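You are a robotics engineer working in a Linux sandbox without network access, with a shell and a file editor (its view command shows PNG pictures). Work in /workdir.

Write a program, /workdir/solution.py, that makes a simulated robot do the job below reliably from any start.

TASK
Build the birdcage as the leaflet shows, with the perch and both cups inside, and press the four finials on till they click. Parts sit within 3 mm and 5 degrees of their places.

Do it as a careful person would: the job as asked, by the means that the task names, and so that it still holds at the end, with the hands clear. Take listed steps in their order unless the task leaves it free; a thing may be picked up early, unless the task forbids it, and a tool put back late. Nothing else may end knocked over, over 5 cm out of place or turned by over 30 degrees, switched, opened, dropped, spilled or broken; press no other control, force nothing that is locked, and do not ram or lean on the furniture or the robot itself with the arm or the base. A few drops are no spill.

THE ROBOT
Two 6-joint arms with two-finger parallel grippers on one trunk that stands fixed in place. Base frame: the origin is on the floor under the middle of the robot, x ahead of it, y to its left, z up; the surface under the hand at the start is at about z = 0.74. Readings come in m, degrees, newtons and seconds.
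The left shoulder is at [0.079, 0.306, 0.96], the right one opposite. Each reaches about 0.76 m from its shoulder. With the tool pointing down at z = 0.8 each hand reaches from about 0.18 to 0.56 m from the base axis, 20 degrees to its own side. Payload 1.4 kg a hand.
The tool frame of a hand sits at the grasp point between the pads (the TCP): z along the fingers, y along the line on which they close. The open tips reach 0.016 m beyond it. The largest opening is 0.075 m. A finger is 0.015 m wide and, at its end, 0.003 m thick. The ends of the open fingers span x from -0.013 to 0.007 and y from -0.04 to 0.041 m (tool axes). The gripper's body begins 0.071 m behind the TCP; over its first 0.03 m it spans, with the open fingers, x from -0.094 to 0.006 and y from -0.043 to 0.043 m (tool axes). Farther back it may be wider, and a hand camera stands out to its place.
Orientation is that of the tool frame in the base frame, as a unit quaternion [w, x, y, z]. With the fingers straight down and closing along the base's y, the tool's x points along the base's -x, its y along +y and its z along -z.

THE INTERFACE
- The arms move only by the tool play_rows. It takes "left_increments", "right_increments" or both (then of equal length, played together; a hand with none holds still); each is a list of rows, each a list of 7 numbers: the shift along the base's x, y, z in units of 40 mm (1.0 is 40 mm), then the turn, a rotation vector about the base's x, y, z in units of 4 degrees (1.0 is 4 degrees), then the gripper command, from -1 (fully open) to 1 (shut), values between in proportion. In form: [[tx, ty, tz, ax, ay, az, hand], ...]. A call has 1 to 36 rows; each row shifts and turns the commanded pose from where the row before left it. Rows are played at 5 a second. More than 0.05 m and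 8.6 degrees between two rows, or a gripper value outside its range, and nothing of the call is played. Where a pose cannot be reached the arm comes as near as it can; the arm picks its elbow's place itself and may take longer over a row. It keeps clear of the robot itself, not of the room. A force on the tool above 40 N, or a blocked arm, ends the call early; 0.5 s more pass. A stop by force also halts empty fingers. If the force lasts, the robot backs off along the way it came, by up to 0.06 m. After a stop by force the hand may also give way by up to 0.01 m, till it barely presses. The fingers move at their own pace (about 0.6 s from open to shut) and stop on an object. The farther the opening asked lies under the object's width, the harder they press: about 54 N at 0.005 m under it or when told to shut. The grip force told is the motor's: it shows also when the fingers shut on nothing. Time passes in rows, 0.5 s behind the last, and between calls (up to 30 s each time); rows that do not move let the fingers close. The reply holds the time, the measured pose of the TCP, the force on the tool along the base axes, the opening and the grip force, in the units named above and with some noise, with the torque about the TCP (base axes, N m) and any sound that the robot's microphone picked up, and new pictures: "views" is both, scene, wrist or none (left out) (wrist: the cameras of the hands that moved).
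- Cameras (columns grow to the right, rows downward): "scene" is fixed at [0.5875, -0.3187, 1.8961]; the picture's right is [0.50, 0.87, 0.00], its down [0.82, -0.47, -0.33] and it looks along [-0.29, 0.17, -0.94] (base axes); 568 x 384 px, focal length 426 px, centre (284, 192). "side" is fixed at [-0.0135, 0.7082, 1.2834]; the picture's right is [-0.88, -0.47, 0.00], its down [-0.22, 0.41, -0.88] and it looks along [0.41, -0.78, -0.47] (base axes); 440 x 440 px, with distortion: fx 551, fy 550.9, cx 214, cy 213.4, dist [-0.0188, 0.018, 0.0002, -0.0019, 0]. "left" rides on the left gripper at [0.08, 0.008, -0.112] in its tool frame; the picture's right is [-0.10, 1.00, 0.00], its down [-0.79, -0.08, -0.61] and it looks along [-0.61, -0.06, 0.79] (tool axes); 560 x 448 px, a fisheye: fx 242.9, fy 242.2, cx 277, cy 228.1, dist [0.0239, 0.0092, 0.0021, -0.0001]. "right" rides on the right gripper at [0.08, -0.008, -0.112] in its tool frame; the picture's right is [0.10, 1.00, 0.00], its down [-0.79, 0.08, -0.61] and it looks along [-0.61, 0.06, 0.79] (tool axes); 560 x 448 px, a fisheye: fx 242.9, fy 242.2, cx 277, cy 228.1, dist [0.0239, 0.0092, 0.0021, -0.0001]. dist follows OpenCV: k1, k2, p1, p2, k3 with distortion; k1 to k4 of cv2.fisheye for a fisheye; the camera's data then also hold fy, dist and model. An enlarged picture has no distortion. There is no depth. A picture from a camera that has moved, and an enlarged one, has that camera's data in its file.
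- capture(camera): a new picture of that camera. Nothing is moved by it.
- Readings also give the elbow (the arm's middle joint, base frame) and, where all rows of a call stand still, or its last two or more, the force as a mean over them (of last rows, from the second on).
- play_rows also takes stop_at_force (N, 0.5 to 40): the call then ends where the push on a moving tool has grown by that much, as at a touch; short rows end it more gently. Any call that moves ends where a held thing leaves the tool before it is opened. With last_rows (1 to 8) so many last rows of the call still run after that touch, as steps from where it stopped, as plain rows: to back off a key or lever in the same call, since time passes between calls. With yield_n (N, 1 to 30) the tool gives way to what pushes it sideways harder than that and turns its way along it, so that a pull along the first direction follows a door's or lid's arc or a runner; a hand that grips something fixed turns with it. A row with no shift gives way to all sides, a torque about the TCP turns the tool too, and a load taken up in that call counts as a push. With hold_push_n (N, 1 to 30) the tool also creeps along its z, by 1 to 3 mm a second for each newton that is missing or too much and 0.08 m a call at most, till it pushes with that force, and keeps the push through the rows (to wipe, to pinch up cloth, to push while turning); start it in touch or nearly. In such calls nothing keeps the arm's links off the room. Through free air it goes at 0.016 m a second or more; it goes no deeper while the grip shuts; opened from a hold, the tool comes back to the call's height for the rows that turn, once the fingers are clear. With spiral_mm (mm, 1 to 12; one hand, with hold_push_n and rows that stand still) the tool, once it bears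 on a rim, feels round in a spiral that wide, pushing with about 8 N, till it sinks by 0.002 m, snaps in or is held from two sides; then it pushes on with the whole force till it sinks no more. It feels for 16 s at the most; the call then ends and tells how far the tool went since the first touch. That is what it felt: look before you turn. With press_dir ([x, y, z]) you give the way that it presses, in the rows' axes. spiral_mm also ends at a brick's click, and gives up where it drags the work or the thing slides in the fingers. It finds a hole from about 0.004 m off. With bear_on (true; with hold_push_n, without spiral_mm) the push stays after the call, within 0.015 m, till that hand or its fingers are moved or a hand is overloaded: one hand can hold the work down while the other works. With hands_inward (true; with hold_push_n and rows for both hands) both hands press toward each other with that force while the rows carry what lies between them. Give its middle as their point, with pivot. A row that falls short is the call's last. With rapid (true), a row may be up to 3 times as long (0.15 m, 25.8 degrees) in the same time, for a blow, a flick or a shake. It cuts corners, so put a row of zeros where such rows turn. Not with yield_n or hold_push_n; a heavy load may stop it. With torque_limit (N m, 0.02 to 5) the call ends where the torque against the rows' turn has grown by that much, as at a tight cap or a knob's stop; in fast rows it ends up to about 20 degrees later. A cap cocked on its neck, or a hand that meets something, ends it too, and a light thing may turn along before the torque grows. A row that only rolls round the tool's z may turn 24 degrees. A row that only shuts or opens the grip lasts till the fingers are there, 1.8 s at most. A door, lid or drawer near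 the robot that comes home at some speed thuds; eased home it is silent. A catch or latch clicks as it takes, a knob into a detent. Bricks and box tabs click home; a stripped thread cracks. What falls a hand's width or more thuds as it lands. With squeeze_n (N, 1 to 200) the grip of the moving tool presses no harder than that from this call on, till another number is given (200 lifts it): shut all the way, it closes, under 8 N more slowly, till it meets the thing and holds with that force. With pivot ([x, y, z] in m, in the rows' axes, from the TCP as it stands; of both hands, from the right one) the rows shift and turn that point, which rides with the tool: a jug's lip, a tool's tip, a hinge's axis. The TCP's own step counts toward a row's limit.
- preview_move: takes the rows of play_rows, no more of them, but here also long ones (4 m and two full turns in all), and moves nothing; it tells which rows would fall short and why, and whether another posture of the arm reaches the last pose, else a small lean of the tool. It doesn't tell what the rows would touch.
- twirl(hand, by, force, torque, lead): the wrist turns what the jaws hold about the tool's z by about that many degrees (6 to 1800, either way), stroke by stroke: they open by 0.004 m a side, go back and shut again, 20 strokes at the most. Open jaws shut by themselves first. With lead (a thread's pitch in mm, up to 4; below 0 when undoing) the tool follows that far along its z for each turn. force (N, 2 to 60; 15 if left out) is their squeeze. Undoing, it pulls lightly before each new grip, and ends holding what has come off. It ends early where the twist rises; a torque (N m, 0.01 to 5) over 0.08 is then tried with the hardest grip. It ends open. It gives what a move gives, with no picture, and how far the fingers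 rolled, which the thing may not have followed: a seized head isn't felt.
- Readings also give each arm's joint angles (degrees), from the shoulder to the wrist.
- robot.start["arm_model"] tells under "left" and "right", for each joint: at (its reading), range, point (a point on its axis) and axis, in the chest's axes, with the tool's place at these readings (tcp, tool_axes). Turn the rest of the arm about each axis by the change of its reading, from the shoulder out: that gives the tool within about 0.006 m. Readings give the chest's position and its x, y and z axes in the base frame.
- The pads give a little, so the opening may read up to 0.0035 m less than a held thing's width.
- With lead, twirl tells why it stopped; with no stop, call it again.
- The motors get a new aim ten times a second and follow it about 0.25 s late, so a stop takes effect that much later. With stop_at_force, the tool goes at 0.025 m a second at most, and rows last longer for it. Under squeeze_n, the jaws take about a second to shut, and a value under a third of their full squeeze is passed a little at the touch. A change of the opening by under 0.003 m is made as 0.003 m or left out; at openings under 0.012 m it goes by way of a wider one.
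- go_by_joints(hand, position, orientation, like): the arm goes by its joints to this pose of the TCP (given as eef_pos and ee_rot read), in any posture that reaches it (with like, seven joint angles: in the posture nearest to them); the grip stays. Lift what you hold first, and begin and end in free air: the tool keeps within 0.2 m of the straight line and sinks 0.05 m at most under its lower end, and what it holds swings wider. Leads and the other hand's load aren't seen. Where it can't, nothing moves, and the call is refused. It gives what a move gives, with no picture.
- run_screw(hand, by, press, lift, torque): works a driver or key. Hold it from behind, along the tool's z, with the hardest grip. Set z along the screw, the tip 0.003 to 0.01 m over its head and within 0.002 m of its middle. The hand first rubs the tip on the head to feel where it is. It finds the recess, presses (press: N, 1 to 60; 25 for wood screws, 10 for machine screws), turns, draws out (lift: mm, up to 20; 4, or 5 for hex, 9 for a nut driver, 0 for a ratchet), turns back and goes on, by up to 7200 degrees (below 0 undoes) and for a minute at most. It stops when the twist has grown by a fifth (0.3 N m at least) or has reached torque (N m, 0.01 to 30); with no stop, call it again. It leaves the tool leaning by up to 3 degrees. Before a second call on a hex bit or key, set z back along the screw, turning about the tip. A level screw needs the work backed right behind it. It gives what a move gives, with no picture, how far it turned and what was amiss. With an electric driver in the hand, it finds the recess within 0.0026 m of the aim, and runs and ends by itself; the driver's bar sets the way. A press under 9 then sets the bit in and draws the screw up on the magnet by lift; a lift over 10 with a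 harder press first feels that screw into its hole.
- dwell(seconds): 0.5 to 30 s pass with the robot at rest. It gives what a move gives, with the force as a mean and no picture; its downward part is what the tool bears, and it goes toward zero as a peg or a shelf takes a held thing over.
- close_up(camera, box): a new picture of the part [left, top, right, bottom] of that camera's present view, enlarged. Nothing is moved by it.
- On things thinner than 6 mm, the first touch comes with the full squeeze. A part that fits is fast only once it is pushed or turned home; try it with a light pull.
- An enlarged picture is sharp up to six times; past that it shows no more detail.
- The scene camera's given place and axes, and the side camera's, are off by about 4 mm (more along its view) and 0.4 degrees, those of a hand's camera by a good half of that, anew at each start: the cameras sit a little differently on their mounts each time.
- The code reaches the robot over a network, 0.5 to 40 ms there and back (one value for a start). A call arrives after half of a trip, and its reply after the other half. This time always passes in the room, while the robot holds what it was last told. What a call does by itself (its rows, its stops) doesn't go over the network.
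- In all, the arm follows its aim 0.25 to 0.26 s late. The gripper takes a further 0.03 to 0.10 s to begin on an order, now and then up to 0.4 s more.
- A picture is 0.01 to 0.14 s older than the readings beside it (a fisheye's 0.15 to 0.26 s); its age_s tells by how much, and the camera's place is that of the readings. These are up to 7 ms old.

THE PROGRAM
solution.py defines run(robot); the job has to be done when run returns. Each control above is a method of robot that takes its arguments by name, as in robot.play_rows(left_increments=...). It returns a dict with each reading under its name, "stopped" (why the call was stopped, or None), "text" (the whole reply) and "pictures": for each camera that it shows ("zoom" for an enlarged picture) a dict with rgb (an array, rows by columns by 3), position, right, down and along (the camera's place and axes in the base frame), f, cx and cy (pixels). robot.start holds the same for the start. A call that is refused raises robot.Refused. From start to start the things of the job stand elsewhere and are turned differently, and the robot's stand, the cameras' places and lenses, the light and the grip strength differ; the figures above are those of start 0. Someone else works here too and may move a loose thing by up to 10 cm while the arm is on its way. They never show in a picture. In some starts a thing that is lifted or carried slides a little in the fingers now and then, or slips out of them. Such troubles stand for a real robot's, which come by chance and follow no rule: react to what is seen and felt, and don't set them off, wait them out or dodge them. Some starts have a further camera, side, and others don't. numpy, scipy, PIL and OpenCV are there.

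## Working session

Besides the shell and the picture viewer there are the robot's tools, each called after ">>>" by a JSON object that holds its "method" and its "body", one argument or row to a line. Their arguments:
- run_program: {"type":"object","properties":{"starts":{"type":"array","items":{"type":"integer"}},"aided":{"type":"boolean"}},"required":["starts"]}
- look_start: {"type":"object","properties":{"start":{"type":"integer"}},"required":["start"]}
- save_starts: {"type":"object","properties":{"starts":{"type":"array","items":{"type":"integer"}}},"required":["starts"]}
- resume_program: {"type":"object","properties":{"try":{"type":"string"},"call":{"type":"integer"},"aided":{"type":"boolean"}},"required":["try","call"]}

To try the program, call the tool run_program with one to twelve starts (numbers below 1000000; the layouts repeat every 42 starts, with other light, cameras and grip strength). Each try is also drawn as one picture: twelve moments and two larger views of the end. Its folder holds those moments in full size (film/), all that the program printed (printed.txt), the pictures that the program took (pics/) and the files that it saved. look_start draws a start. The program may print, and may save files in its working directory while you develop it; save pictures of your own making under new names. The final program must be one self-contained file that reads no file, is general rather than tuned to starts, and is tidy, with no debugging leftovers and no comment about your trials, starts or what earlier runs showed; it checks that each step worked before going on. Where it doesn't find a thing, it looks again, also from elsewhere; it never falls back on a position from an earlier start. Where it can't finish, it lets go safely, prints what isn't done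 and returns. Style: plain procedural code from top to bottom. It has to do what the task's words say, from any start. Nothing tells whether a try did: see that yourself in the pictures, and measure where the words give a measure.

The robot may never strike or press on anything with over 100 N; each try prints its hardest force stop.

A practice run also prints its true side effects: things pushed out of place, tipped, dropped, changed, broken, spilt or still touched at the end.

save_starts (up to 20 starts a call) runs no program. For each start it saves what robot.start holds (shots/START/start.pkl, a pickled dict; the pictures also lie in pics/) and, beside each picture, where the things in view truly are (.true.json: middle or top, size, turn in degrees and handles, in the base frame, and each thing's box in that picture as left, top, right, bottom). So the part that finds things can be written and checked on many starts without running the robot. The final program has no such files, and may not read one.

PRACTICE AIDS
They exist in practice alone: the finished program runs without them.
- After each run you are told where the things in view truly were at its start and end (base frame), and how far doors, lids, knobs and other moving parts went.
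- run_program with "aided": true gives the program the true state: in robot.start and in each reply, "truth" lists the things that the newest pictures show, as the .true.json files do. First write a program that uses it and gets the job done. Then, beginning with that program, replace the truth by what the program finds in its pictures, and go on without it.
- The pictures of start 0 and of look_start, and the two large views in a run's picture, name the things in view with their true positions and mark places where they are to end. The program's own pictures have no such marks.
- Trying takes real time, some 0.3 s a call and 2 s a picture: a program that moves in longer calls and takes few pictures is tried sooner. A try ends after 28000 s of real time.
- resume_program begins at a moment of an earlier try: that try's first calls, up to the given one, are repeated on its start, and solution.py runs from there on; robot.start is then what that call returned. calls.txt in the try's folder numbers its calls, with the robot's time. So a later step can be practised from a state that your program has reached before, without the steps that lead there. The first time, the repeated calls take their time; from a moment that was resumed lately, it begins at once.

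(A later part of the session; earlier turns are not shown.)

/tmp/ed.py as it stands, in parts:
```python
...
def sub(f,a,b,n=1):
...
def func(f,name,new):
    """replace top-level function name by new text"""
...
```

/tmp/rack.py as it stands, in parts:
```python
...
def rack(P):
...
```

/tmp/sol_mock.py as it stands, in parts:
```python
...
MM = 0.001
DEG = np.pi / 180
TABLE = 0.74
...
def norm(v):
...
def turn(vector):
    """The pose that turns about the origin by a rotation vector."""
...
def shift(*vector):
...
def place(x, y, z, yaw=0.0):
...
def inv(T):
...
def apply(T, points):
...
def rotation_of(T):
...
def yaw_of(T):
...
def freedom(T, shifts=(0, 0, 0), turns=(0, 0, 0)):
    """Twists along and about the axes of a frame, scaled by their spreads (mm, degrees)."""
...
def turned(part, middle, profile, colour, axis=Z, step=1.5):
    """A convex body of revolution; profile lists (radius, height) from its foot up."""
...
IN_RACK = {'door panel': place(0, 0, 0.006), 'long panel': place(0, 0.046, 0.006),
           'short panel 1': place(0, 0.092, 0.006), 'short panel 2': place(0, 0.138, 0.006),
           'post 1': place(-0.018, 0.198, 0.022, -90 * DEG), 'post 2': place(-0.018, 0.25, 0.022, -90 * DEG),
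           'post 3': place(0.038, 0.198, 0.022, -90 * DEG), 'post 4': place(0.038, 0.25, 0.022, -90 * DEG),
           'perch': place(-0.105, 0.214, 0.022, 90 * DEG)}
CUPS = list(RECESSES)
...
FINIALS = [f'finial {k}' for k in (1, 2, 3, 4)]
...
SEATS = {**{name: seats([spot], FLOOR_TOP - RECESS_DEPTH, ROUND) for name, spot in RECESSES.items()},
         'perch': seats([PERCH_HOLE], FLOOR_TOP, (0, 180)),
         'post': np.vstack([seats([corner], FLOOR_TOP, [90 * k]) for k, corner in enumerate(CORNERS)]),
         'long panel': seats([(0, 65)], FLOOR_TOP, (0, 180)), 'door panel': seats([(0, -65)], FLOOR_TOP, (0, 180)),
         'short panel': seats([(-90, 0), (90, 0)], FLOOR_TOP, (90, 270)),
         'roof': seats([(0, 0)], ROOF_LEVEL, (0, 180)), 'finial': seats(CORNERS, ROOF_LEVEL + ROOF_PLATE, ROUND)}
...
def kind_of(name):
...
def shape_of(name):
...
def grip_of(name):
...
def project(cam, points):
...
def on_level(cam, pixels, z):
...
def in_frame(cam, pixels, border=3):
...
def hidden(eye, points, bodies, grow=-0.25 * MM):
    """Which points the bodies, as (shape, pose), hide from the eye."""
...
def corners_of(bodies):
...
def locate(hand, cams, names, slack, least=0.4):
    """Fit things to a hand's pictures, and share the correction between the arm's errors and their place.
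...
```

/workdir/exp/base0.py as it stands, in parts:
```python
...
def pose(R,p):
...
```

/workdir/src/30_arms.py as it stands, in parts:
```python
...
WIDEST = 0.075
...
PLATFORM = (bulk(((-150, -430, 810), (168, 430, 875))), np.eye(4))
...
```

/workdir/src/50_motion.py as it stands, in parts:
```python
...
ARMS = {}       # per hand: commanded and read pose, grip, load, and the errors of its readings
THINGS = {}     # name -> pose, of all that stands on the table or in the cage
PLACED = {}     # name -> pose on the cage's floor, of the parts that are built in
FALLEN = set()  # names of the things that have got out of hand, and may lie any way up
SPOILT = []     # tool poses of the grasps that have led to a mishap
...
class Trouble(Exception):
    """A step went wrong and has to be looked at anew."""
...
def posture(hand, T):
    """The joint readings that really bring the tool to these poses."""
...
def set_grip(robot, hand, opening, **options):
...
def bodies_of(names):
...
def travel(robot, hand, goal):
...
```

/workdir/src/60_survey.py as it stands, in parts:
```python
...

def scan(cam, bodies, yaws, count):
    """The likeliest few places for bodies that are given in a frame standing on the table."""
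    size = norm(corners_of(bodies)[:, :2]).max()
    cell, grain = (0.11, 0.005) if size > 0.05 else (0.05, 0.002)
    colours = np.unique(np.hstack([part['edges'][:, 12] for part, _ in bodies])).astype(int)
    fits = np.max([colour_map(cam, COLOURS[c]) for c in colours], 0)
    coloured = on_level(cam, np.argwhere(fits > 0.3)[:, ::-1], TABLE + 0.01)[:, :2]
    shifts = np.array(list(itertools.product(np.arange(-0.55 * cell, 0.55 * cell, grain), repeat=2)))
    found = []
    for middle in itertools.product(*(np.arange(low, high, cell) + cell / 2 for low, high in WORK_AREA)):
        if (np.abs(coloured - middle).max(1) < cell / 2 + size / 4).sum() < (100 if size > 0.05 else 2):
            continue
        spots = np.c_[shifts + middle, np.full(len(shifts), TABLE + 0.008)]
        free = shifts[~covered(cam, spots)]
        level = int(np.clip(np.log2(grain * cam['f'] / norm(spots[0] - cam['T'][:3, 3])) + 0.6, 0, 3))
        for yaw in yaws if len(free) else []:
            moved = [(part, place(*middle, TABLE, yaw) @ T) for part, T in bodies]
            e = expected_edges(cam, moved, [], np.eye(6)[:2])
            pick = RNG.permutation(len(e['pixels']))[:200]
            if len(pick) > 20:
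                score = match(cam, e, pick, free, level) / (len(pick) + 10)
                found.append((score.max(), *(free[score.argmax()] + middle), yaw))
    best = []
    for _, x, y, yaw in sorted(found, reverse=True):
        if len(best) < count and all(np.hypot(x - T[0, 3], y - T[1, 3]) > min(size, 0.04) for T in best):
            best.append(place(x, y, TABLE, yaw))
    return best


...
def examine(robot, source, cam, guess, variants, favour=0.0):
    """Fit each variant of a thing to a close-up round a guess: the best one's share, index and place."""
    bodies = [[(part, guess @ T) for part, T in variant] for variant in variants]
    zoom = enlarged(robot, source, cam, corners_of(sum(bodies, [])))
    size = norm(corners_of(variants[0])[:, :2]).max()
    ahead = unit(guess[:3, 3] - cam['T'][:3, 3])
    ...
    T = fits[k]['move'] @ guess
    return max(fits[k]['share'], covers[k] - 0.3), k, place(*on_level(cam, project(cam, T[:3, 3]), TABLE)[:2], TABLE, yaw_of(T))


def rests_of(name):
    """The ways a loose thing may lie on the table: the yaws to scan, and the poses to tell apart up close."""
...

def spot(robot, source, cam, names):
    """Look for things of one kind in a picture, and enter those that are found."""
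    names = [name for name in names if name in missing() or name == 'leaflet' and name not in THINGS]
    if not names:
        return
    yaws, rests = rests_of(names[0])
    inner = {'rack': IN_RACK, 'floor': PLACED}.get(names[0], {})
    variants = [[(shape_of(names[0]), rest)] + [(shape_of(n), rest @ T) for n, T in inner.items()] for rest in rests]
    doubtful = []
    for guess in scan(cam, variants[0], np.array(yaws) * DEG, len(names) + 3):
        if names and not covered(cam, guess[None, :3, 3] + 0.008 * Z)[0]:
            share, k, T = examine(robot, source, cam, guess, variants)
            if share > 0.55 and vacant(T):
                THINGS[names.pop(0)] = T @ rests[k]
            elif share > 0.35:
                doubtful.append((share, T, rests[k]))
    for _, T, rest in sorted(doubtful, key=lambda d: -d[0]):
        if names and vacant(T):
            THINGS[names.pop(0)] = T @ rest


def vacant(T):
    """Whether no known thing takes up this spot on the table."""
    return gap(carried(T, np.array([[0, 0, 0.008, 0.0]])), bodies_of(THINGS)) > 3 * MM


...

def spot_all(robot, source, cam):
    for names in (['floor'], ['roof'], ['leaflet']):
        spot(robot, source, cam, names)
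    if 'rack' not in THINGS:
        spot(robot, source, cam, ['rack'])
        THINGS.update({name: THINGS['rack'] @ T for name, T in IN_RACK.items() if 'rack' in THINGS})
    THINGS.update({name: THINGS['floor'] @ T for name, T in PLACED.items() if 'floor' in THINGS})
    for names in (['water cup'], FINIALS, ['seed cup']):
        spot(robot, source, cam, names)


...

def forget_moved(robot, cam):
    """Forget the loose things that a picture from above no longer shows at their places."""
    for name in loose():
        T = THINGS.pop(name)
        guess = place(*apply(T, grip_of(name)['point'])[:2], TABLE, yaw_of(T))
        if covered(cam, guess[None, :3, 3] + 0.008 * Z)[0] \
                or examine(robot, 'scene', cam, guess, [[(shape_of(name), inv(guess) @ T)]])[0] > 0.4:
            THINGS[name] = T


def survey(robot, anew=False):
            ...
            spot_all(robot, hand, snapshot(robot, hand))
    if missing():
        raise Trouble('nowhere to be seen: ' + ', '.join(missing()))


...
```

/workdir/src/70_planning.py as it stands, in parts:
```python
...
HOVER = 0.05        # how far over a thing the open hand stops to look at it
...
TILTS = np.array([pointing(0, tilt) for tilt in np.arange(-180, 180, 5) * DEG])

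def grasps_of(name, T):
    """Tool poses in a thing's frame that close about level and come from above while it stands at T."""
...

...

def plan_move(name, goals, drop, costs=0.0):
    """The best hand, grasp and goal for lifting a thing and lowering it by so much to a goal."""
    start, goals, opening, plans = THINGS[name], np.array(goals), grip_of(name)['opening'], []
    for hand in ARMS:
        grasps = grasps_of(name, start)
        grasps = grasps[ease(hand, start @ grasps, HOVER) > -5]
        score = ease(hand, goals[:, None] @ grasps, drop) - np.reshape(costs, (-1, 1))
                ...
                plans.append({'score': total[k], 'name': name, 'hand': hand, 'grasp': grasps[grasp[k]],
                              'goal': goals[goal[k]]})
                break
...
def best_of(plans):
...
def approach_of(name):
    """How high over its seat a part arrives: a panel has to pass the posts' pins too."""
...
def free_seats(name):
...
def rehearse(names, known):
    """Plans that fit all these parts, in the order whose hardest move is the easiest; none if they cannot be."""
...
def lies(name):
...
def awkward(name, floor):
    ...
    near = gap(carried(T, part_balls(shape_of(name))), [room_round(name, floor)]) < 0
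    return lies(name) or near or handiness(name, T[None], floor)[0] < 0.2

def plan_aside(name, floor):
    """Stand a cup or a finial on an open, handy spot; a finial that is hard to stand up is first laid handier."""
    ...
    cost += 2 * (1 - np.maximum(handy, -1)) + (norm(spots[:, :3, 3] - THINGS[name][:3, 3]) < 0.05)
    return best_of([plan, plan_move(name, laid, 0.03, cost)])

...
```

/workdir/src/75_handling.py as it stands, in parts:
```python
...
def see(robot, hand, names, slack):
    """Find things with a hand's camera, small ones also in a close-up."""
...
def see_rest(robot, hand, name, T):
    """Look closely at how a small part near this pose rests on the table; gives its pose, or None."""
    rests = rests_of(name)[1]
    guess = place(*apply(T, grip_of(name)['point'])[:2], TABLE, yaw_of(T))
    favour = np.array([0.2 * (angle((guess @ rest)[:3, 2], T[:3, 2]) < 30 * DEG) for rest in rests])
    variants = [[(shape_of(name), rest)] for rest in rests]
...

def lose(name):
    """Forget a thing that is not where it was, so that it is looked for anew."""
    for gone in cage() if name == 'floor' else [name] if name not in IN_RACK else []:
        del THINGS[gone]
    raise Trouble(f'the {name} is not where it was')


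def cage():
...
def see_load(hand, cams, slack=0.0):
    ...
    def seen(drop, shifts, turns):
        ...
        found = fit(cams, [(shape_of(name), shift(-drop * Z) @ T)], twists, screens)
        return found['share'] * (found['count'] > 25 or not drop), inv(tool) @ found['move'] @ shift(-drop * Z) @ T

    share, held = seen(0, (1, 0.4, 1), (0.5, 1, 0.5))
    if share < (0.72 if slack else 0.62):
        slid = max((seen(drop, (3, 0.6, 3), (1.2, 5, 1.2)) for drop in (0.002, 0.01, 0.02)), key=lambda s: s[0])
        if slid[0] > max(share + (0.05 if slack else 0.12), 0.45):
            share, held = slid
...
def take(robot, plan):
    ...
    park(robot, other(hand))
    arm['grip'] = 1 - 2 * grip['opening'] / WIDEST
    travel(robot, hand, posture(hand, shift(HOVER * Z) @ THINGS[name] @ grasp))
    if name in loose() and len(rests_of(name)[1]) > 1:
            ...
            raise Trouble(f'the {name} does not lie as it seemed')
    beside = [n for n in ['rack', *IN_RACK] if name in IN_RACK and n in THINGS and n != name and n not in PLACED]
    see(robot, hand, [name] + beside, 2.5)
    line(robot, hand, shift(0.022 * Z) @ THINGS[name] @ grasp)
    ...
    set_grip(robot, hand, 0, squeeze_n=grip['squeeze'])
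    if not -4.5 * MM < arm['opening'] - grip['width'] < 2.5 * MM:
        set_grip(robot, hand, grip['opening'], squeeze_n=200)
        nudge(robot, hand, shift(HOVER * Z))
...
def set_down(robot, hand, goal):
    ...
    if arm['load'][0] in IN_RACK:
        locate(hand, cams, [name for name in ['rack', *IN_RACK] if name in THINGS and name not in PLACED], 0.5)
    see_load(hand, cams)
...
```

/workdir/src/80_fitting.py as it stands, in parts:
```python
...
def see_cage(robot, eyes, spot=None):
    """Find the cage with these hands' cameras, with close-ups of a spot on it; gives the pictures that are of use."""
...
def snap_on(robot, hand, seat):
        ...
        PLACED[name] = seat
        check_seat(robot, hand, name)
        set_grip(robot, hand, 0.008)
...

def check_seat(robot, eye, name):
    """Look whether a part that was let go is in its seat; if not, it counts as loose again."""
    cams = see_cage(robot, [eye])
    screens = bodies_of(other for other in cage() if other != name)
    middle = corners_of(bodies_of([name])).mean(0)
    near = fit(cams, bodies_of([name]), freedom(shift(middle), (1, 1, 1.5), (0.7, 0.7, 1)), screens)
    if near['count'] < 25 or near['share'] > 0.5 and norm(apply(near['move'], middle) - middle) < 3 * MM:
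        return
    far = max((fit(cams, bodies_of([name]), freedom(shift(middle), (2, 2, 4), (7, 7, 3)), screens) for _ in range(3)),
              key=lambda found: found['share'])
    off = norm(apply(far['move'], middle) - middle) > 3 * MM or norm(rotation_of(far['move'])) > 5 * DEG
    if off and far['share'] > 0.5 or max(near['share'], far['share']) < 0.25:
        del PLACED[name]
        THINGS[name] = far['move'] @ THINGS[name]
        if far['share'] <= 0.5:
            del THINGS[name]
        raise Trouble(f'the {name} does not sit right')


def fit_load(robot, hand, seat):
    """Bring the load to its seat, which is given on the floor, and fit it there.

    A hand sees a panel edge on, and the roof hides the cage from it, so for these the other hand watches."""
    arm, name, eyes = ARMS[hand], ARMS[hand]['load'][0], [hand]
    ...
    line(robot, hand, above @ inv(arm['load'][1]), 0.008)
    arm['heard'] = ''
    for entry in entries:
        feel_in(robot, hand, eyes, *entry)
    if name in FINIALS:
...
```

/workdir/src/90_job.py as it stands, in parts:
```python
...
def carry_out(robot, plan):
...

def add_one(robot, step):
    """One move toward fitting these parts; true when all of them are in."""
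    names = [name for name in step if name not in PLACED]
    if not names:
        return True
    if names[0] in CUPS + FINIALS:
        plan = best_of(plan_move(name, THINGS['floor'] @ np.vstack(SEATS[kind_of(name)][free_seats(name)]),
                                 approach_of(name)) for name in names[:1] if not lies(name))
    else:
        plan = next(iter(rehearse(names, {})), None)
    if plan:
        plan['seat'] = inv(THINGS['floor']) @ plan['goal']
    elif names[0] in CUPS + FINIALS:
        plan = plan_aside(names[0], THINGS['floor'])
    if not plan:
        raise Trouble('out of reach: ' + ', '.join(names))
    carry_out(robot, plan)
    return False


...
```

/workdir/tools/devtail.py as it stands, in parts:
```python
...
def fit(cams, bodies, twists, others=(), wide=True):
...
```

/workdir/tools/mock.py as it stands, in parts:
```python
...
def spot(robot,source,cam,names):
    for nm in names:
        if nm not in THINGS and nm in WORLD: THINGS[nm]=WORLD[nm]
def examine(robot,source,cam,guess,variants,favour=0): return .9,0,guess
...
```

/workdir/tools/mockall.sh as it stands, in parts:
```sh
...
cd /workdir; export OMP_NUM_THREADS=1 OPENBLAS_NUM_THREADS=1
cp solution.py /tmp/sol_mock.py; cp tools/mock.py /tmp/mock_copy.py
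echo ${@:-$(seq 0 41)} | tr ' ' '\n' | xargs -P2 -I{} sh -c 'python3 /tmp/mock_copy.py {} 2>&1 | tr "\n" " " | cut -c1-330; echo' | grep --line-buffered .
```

View /tmp/v.png

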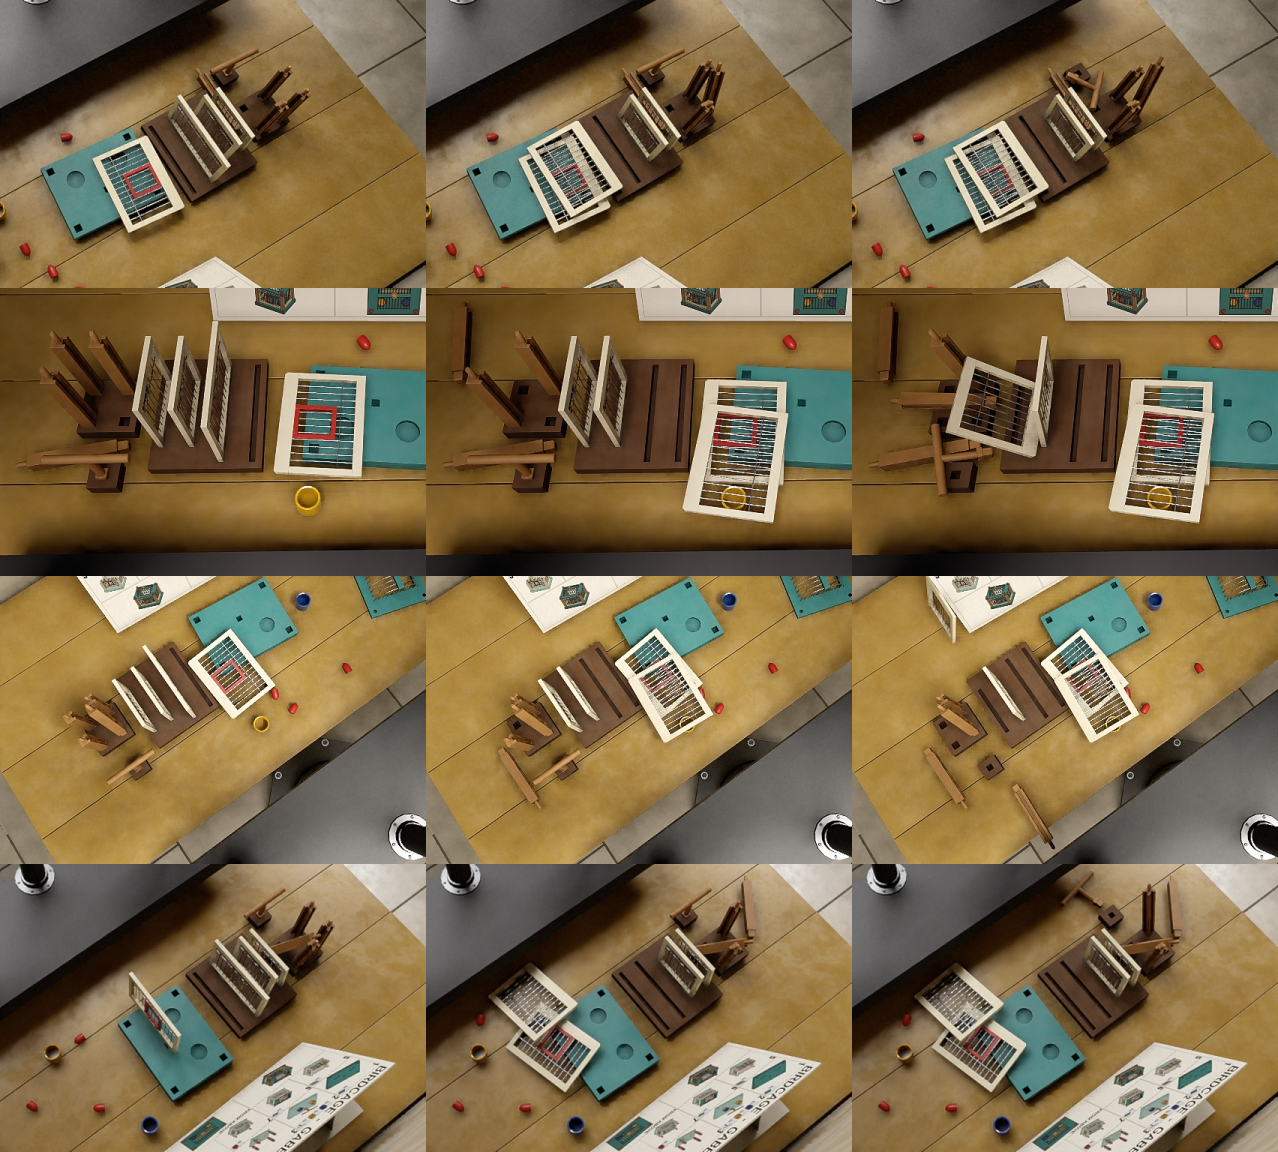

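```bash
cd /workdir; cp -r src src_019; cat > /tmp/e.py <<'E'
exec(open('/workdir/tools/ed.py').read())
f='src/60_survey.py'
func(f,'covered','''def landing(cam, points, height, bases):
    """The spots on the table, or on top of one of the bases, that show at these points from this height over them."""
    pixels = project(cam, points)
    spots = on_level(cam, pixels, TABLE + height)
    for part, T in sorted(bodies_of(bases), key=lambda body: body[1][2, 3]):
        low, high = part['blocks'][0]
        higher = on_level(cam, pixels, T[2, 3] + high[2] + height)
        local = apply(inv(T), higher)
        spots = np.where(((local > low) & (local < high))[..., :2].all(-1, keepdims=True), higher, spots)
    return spots - height * Z


def covered(cam, points, bases=()):
    """Which points are out of the picture, or show behind or in front of a known thing other than the bases."""
    beyond = landing(cam, points, 2 * MM, bases) + 2 * MM * Z
    screens = [PLATFORM] + bodies_of(THINGS) + cam['screens']
    return ~in_frame(cam, project(cam, points)) | hidden(cam['T'][:3, 3], beyond, screens)
''')
sub(f,"def scan(cam, bodies, yaws, count):","def scan(cam, bodies, yaws, count, bases):")
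sub(f,"free = shifts[~covered(cam, spots)]","free = shifts[~covered(cam, spots, bases)]")
sub(f,"""    return max(fits[k]['share'], covers[k] - 0.3), k, place(*on_level(cam, project(cam, T[:3, 3]), TABLE)[:2], TABLE, yaw_of(T))
""","""    T = place(*on_level(cam, project(cam, T[:3, 3]), guess[2, 3]), yaw_of(T))
    return max(fits[k]['share'], covers[k] - 0.3), k, T
""")
func(f,'spot','''def spot(robot, source, cam, names):
    """Look for things of one kind in a picture, and enter those that are found."""
    names = [name for name in names if name in missing() or name == 'leaflet' and name not in THINGS]
    if not names:
        return
    yaws, rests = rests_of(names[0])
    inner = {'rack': {name: IN_RACK[name] for name in racked()}, 'floor': PLACED}.get(names[0], {})
    variants = [[(shape_of(names[0]), rest)] + [(shape_of(n), rest @ T) for n, T in inner.items()] for rest in rests]
    bases = [base for base in ('floor', 'rack', 'roof') if base in THINGS and FALLEN & {*names} & {*CUPS, *FINIALS}]
    doubtful = []
    for guess in scan(cam, variants[0], np.array(yaws) * DEG, len(names) + 3, bases):
        point = guess[:3, 3] + 0.008 * Z
        if names and not covered(cam, point[None], bases)[0]:
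            guess[:3, 3] = landing(cam, point, 0.008, bases)
            share, k, T = examine(robot, source, cam, guess, variants)
            if share > 0.55 and vacant(T):
                THINGS[names.pop(0)] = T @ rests[k]
            elif share > 0.35 and not any(norm((tried - T)[:2, 3]) < 0.025 for tried in SPOILT):
                doubtful.append((share, T, rests[k]))
    for _, T, rest in sorted(doubtful, key=lambda d: -d[0]):
        if names and vacant(T):
            THINGS[names.pop(0)] = T @ rest
''')
sub(f,"Whether no known thing takes up this spot on the table.","Whether no known thing takes up this spot.")
func(f,'spot_all','''def spot_all(robot, source, cam):
    for names in (['floor'], ['roof'], ['leaflet'], ['rack']):
        spot(robot, source, cam, names)
    for base, parts in (('rack', {name: IN_RACK[name] for name in racked()}), ('floor', PLACED)):
        THINGS.update({name: THINGS[base] @ T for name, T in parts.items() if base in THINGS and name not in THINGS})
    for names in (['water cup'], FINIALS, ['seed cup']):
        spot(robot, source, cam, names)
''')
func(f,'missing','''def in_hand():
    return [arm['load'][0] for arm in ARMS.values() if arm['load']]


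def racked():
    """The parts that ought to stand in the rack."""
    return [name for name in IN_RACK if name not in [*PLACED, *FALLEN, *in_hand()]]


def missing():
    return [name for name in ['floor', 'rack', 'roof', *IN_RACK, *CUPS, *FINIALS] if name not in [*THINGS, *in_hand()]]
''')
func(f,'loose','''def footing(name, T):
    """The level frame under a thing at this pose, on the table or on whatever it has landed on."""
    level = corners_of([(shape_of(name), T)])[:, 2].min()
    return place(*apply(T, grip_of(name)['point'])[:2], level if level > TABLE + 6 * MM else TABLE, yaw_of(T))


def loose():
    return [name for name in ['roof', *CUPS, *FINIALS] if name in THINGS and name not in PLACED
            and (name in FALLEN or footing(name, THINGS[name])[2, 3] == TABLE)]
''')
func(f,'forget_moved','''def forget_moved(robot, cam):
    """Forget the loose things that a picture from above no longer shows at their places."""
    for name in loose():
        T = THINGS.pop(name)
        guess = footing(name, T)
        if covered(cam, guess[None, :3, 3] + 0.008 * Z)[0] \\
                or examine(robot, 'scene', cam, guess, [[(shape_of(name), inv(guess) @ T)]])[0] > 0.4:
            THINGS[name] = T
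''')
sub(f,"""    if missing():
        raise Trouble('nowhere""","""    for name in [name for name in missing() if name in IN_RACK and 'rack' in THINGS]:
        FALLEN.discard(name)        # it may have dropped back into its slot, which the hand will see
        THINGS[name] = THINGS['rack'] @ IN_RACK[name]
    if missing():
        raise Trouble('nowhere""")

f='src/75_handling.py'
sub(f,"""    rests = rests_of(name)[1]
    guess = place(*apply(T, grip_of(name)['point'])[:2], TABLE, yaw_of(T))
""","""    rests, guess = rests_of(name)[1], footing(name, T)
""")
sub(f,"rests on the table; gives its pose","has come to rest; gives its pose")
func(f,'lose','''def lose(name):
    """Forget a thing that is not where it was, with what stands on it, so that it is looked for anew."""
    for gone in cage() if name == 'floor' else ['rack', *racked()] if name in racked() else [name]:
        del THINGS[gone]
    raise Trouble(f'the {name} is not where it was')
''')
sub(f,"""        slid = max((seen(drop, (3, 0.6, 3), (1.2, 5, 1.2)) for drop in (0.002, 0.01, 0.02)), key=lambda s: s[0])
""","""        slid = max((seen(drop, (3, 0.6, 3), (1.2, 5, 1.2)) for drop in (0.002, 0.01, 0.02)), key=lambda s: s[0])
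""")
sub(f,"""        return found['share'] * (found['count'] > 25 or not drop), inv(tool) @ found['move'] @ shift(-drop * Z) @ T
""","""        pose = found['move'] @ shift(-drop * Z) @ T
        possible = not drop or found['count'] > 25 and pose[2, 3] > arm['plan']['goal'][2, 3] - 5 * MM
        return found['share'] * possible, inv(tool) @ pose
""")
sub(f,"""    arm['grip'] = 1 - 2 * grip['opening'] / WIDEST
    travel(robot, hand, posture(hand, shift(HOVER""","""    arm['grip'] = 1 - 2 * (grip['opening'] + plan['askew']) / WIDEST
    travel(robot, hand, posture(hand, shift(HOVER""")
sub(f,"""    beside = [n for n in ['rack', *IN_RACK] if name in IN_RACK and n in THINGS and n != name and n not in PLACED]
    see(robot, hand, [name] + beside, 2.5)""","""    see(robot, hand, [name] + [n for n in ['rack', *racked()] if name in racked() and n != name], 2.5)""")
sub(f,"""    if not -4.5 * MM < arm['opening'] - grip['width'] < 2.5 * MM:
        set_grip(robot, hand, grip['opening'], squeeze_n=200)""","""    if abs(arm['opening'] - grip['width'] + MM) > 3.5 * MM + plan['askew']:
        set_grip(robot, hand, grip['opening'] + plan['askew'], squeeze_n=200)""")
sub(f,"""        locate(hand, cams, [name for name in ['rack', *IN_RACK] if name in THINGS and name not in PLACED], 0.5)""","""        locate(hand, cams, ['rack', *racked()], 0.5)""")

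f='src/70_planning.py'
func(f,'grasps_of','''def grasps_of(name, T, askew=False):
    """Tool poses in a thing's frame that close about level and come from above while it stands at T.

    Askew, they take no heed of how it is turned."""
    grip, upright = grip_of(name), turn(-rotation_of(T) * bool(askew))
    yaws = np.array([shift(grip['point']) @ upright @ turn(yaw * Z) for yaw in grip['yaws']])
    grasps = np.vstack(yaws[:, None] @ TILTS @ shift(-grip['pad']))
    tools = T @ grasps
    return grasps[(np.abs(tools[:, 2, 1]) < 0.27) & (tools[:, 2, 2] < -0.55)]
''')
sub(f,'''def plan_move(name, goals, drop, costs=0.0):
    """The best hand, grasp and goal for lifting a thing and lowering it by so much to a goal."""
    start, goals, opening, plans = THINGS[name], np.array(goals), grip_of(name)['opening'], []
    for hand in ARMS:
        grasps = grasps_of(name, start)
''','''def plan_move(name, goals, drop, costs=0.0, askew=0.0):
    """The best hand, grasp and goal for lifting a thing and lowering it by so much to a goal.

    Askew is how much wider the hand opens in order to pinch it whichever way it lies."""
    start, goals, opening, plans = THINGS[name], np.array(goals), grip_of(name)['opening'] + askew, []
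    for hand in ARMS:
        grasps = grasps_of(name, start, askew)
''')
sub(f,"""                              'goal': goals[goal[k]]})""","""                              'goal': goals[goal[k]], 'askew': askew})""")
sub(f,"""    return lies(name) or near or handiness""","""    return lies(name) or near or footing(name, T)[2, 3] > TABLE or handiness""")
sub(f,"""    return best_of([plan, plan_move(name, laid, 0.03, cost)])""","""    return best_of([plan, plan_move(name, laid, 0.03, cost)]) or plan_move(name, laid, 0.03, cost, 0.011)""")

f='src/80_fitting.py'
func(f,'check_seat','''def check_seat(robot, eye, name):
    """Look whether a part that was let go is in its seat; if not, it counts as loose again."""
    cams = see_cage(robot, [eye])
    screens = bodies_of(other for other in cage() if other != name)
    middle = corners_of(bodies_of([name])).mean(0)

    def seen(shifts, turns):
        found = fit(cams, bodies_of([name]), freedom(shift(middle), shifts, turns), screens)
        off = norm(np.maximum(apply(found['move'], middle) - middle, [-1, -1, 0]))
        return dict(found, off=off > 3 * MM or norm(rotation_of(found['move'])) > 5 * DEG)

    near = seen((1, 1, 1.5), (0.7, 0.7, 1))
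    if near['count'] < 25 or near['share'] > 0.5 and not near['off']:
        return
    far = max((seen((2, 2, 4), (7, 7, 3)) for _ in range(3)), key=lambda found: found['share'])
    if far['off'] and far['share'] > 0.5 or max(near['share'], far['share']) < 0.25:
        del PLACED[name]
        THINGS[name] = far['move'] @ THINGS[name]
        if far['share'] <= 0.5:
            del THINGS[name]
            FALLEN.add(name)
        raise Trouble(f'the {name} does not sit right')
''')
sub(f,"""    arm['heard'] = ''
    for entry""","""    arm['heard'] = ''
    FALLEN.discard(name)
    for entry""")
f='src/90_job.py'
func(f,'add_one','''def add_one(robot, step):
    """One move toward fitting these parts; true when all of them are in."""
    names, floor = [name for name in step if name not in PLACED], THINGS['floor']
    if not names:
        return True
    if names[0] in CUPS + FINIALS:
        names.sort(key=lambda name: not lies(name))
        plans = (plan_move(name, floor @ np.vstack(SEATS[kind_of(name)][free_seats(name)]), approach_of(name))
                 if not lies(name) else None for name in names)
        plans = (dict(plan, seat=inv(floor) @ plan['goal']) if plan else plan_aside(name, floor)
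                 for name, plan in zip(names, plans))
    else:
        plans = (dict(plan, seat=inv(floor) @ plan['goal']) for plan in rehearse(names, {}))
    plan = next(filter(None, plans), None)
    if not plan:
        raise Trouble('out of reach: ' + ', '.join(names))
    carry_out(robot, plan)
    return False
''')
E
python3 /tmp/e.py; grep -n "IN_RACK" src/*.py
```

```text
src/25_parts.py:133:IN_RACK = {'door panel': place(0, 0, 0.006), 'long panel': place(0, 0.046, 0.006),
src/60_survey.py:92:    inner = {'rack': {name: IN_RACK[name] for name in racked()}, 'floor': PLACED}.get(names[0], {})
src/60_survey.py:123:    for base, parts in (('rack', {name: IN_RACK[name] for name in racked()}), ('floor', PLACED)):
src/60_survey.py:135:    return [name for name in IN_RACK if name not in [*PLACED, *FALLEN, *in_hand()]]
src/60_survey.py:139:    return [name for name in ['floor', 'rack', 'roof', *IN_RACK, *CUPS, *FINIALS] if name not in [*THINGS, *in_hand()]]
src/60_survey.py:178:    for name in [name for name in missing() if name in IN_RACK and 'rack' in THINGS]:
src/60_survey.py:180:        THINGS[name] = THINGS['rack'] @ IN_RACK[name]
src/75_handling.py:150:    if arm['load'][0] in IN_RACK:
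src/90_job.py:7:    rack = ['rack', *IN_RACK]
```

```bash
cd /workdir && cat > /tmp/e.py <<'E'
exec(open('/workdir/tools/ed.py').read())
f='src/60_survey.py'
func(f,'spot','''def parts_on(name):
    return {'rack': {part: IN_RACK[part] for part in racked()}, 'floor': PLACED}.get(name, {})


def enter(name, T):
    THINGS.update({name: T, **{part: T @ seat for part, seat in parts_on(name).items()}})


def spot(robot, source, cam, names):
    """Look for things of one kind in a picture, and enter those that are found."""
    names = [name for name in names if name not in [*THINGS, *PLACED, *in_hand()]]
    if not names:
        return
    yaws, rests = rests_of(names[0])
    variants = [[(shape_of(name), rest @ T) for name, T in {names[0]: np.eye(4), **parts_on(names[0])}.items()]
                for rest in rests]
    bases = [base for base in ('floor', 'rack', 'roof') if base in THINGS and FALLEN & {*names} & {*CUPS, *FINIALS}]
    doubtful = []
    for guess in scan(cam, variants[0], np.array(yaws) * DEG, len(names) + 3, bases):
        point = guess[:3, 3] + 0.008 * Z
        if names and not covered(cam, point[None], bases)[0]:
            guess[:3, 3] = landing(cam, point, 0.008, bases)
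            share, k, T = examine(robot, source, cam, guess, variants)
            if share > 0.55 and vacant(T):
                enter(names.pop(0), T @ rests[k])
            elif share > 0.35 and not any(norm((tried - T)[:2, 3]) < 0.025 for tried in SPOILT):
                doubtful.append((share, T, rests[k]))
    for _, T, rest in sorted(doubtful, key=lambda d: -d[0]):
        if names and vacant(T):
            enter(names.pop(0), T @ rest)
''')
func(f,'spot_all','''def spot_all(robot, source, cam):
    for names in (['floor'], ['roof'], ['leaflet'], ['rack'], ['water cup'], FINIALS, ['seed cup']):
        spot(robot, source, cam, names)
''')
f='src/80_fitting.py'
sub(f,"    FALLEN.discard(name)\n","")
sub(f,"""        del PLACED[name]
        THINGS[name] = far['move'] @ THINGS[name]
        if far['share'] <= 0.5:
            del THINGS[name]
            FALLEN.add(name)
""","""        del PLACED[name]
        FALLEN.add(name)
        THINGS[name] = far['move'] @ THINGS[name]
        if far['share'] <= 0.5:
            del THINGS[name]
""")
f='src/90_job.py'
func(f,'add_one','''def plan_small(name):
    """Fit a cup or a finial or, where that cannot be done from where it is, move it."""
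    floor = THINGS['floor']
    goals = floor @ np.vstack(SEATS[kind_of(name)][free_seats(name)])
    plan = None if lies(name) else plan_move(name, goals, approach_of(name))
    return dict(plan, seat=inv(floor) @ plan['goal']) if plan else plan_aside(name, floor)


def add_one(robot, step):
    """One move toward fitting these parts; true when all of them are in."""
    names = [name for name in step if name not in PLACED]
    if not names:
        return True
    if names[0] in CUPS + FINIALS:
        plans = map(plan_small, sorted(names, key=lies, reverse=True))
    else:
        plans = (dict(plan, seat=inv(THINGS['floor']) @ plan['goal']) for plan in rehearse(names, {}))
    plan = next(filter(None, plans), None)
    if not plan:
        raise Trouble('out of reach: ' + ', '.join(names))
    carry_out(robot, plan)
    return False
''')
sub('tools/mock.py',"if nm not in THINGS and nm in WORLD: THINGS[nm]=WORLD[nm]","if nm not in THINGS and nm in WORLD: enter(nm,WORLD[nm])")
E
python3 /tmp/e.py; tools/build.sh dev ""; grep CHECKPOINT runs/019_start36/dev.txt | awk '{printf "%s %s %s; ", $2,$4,$5}'; cat > /tmp/a.py <<'E'
exec(open('/workdir/tools/dev.py').read())
st=pickle.load(open('runs/019_start36/state.pkl','rb')); ck=pickle.load(open('runs/019_start36/ck665.pkl','rb'))
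ARMS.update(ck['ARMS']);THINGS.update(ck['THINGS']);PLACED.update(ck['PLACED']);FALLEN.update(ck['FALLEN'])
print(THINGS['finial 1'][:3,3],THINGS['floor'][:3,3])
t=time.time();p=plan_small('finial 1'); print(time.time()-t,p, posture(p['hand'],THINGS['finial 1']@p['grasp'])/DEG, THINGS['finial 1']@p['grasp'])
E
python3 /tmp/a.py;  python3 tools/mock.py 5 | cut -c1-200
```

```text
2153 solution.py
#28 lay ; #50 lay ; #73 lay ; #95 lay ; #118 lay ; #140 lay ; #169 lay ; #169 seed cup; #193 seed cup; #221 seed cup; #221 perch ; #247 perch ; #247 post 1; #273 post 1; #296 post 1; #330 post 1; #355 post 1; #382 post 1; #382 long panel; #434 long panel; #489 long panel; #541 long panel; #541 door panel; #593 door panel; #593 roof ; #645 roof ; #645 finial 1; #665 finial 1; #665 finial 1; #665 finial 1; #665 finial 1; #665 finial 1; #665 finial 1; [ 0.3699 -0.0441  0.749 ] [0.3206 0.037  0.74  ]
4.300717115402222 {'score': np.float64(2.003562137986191), 'name': 'finial 1', 'hand': 'right', 'grasp': array([[ 0.766 ,  0.    ,  0.6428, -0.0078],
       [-0.1068, -0.9861,  0.1273, -0.0013],
       [ 0.6339, -0.1662, -0.7554,  0.0167],
       [ 0.    ,  0.    ,  0.    ,  1.    ]]), 'goal': array([[-0.   ,  1.   , -0.   ,  0.36 ],
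       [-0.   , -0.   , -1.   , -0.151],
       [-1.   ,  0.   ,  0.   ,  0.749],
       [ 0.   ,  0.   ,  0.   ,  1.   ]]), 'askew': 0.011} [ 22.6848  35.6518 125.5542  -5.9561  46.7961 -57.4187] [[ 0.     -1.     -0.      0.3714]
 [-0.6428 -0.      0.766  -0.0608]
 [-0.766  -0.     -0.6428  0.7568]
 [ 0.      0.      0.      1.    ]]
start 5: clock 771.3999999999963 calls 686 cpu 54
takes 23 [320. -80. 740.]/180
```

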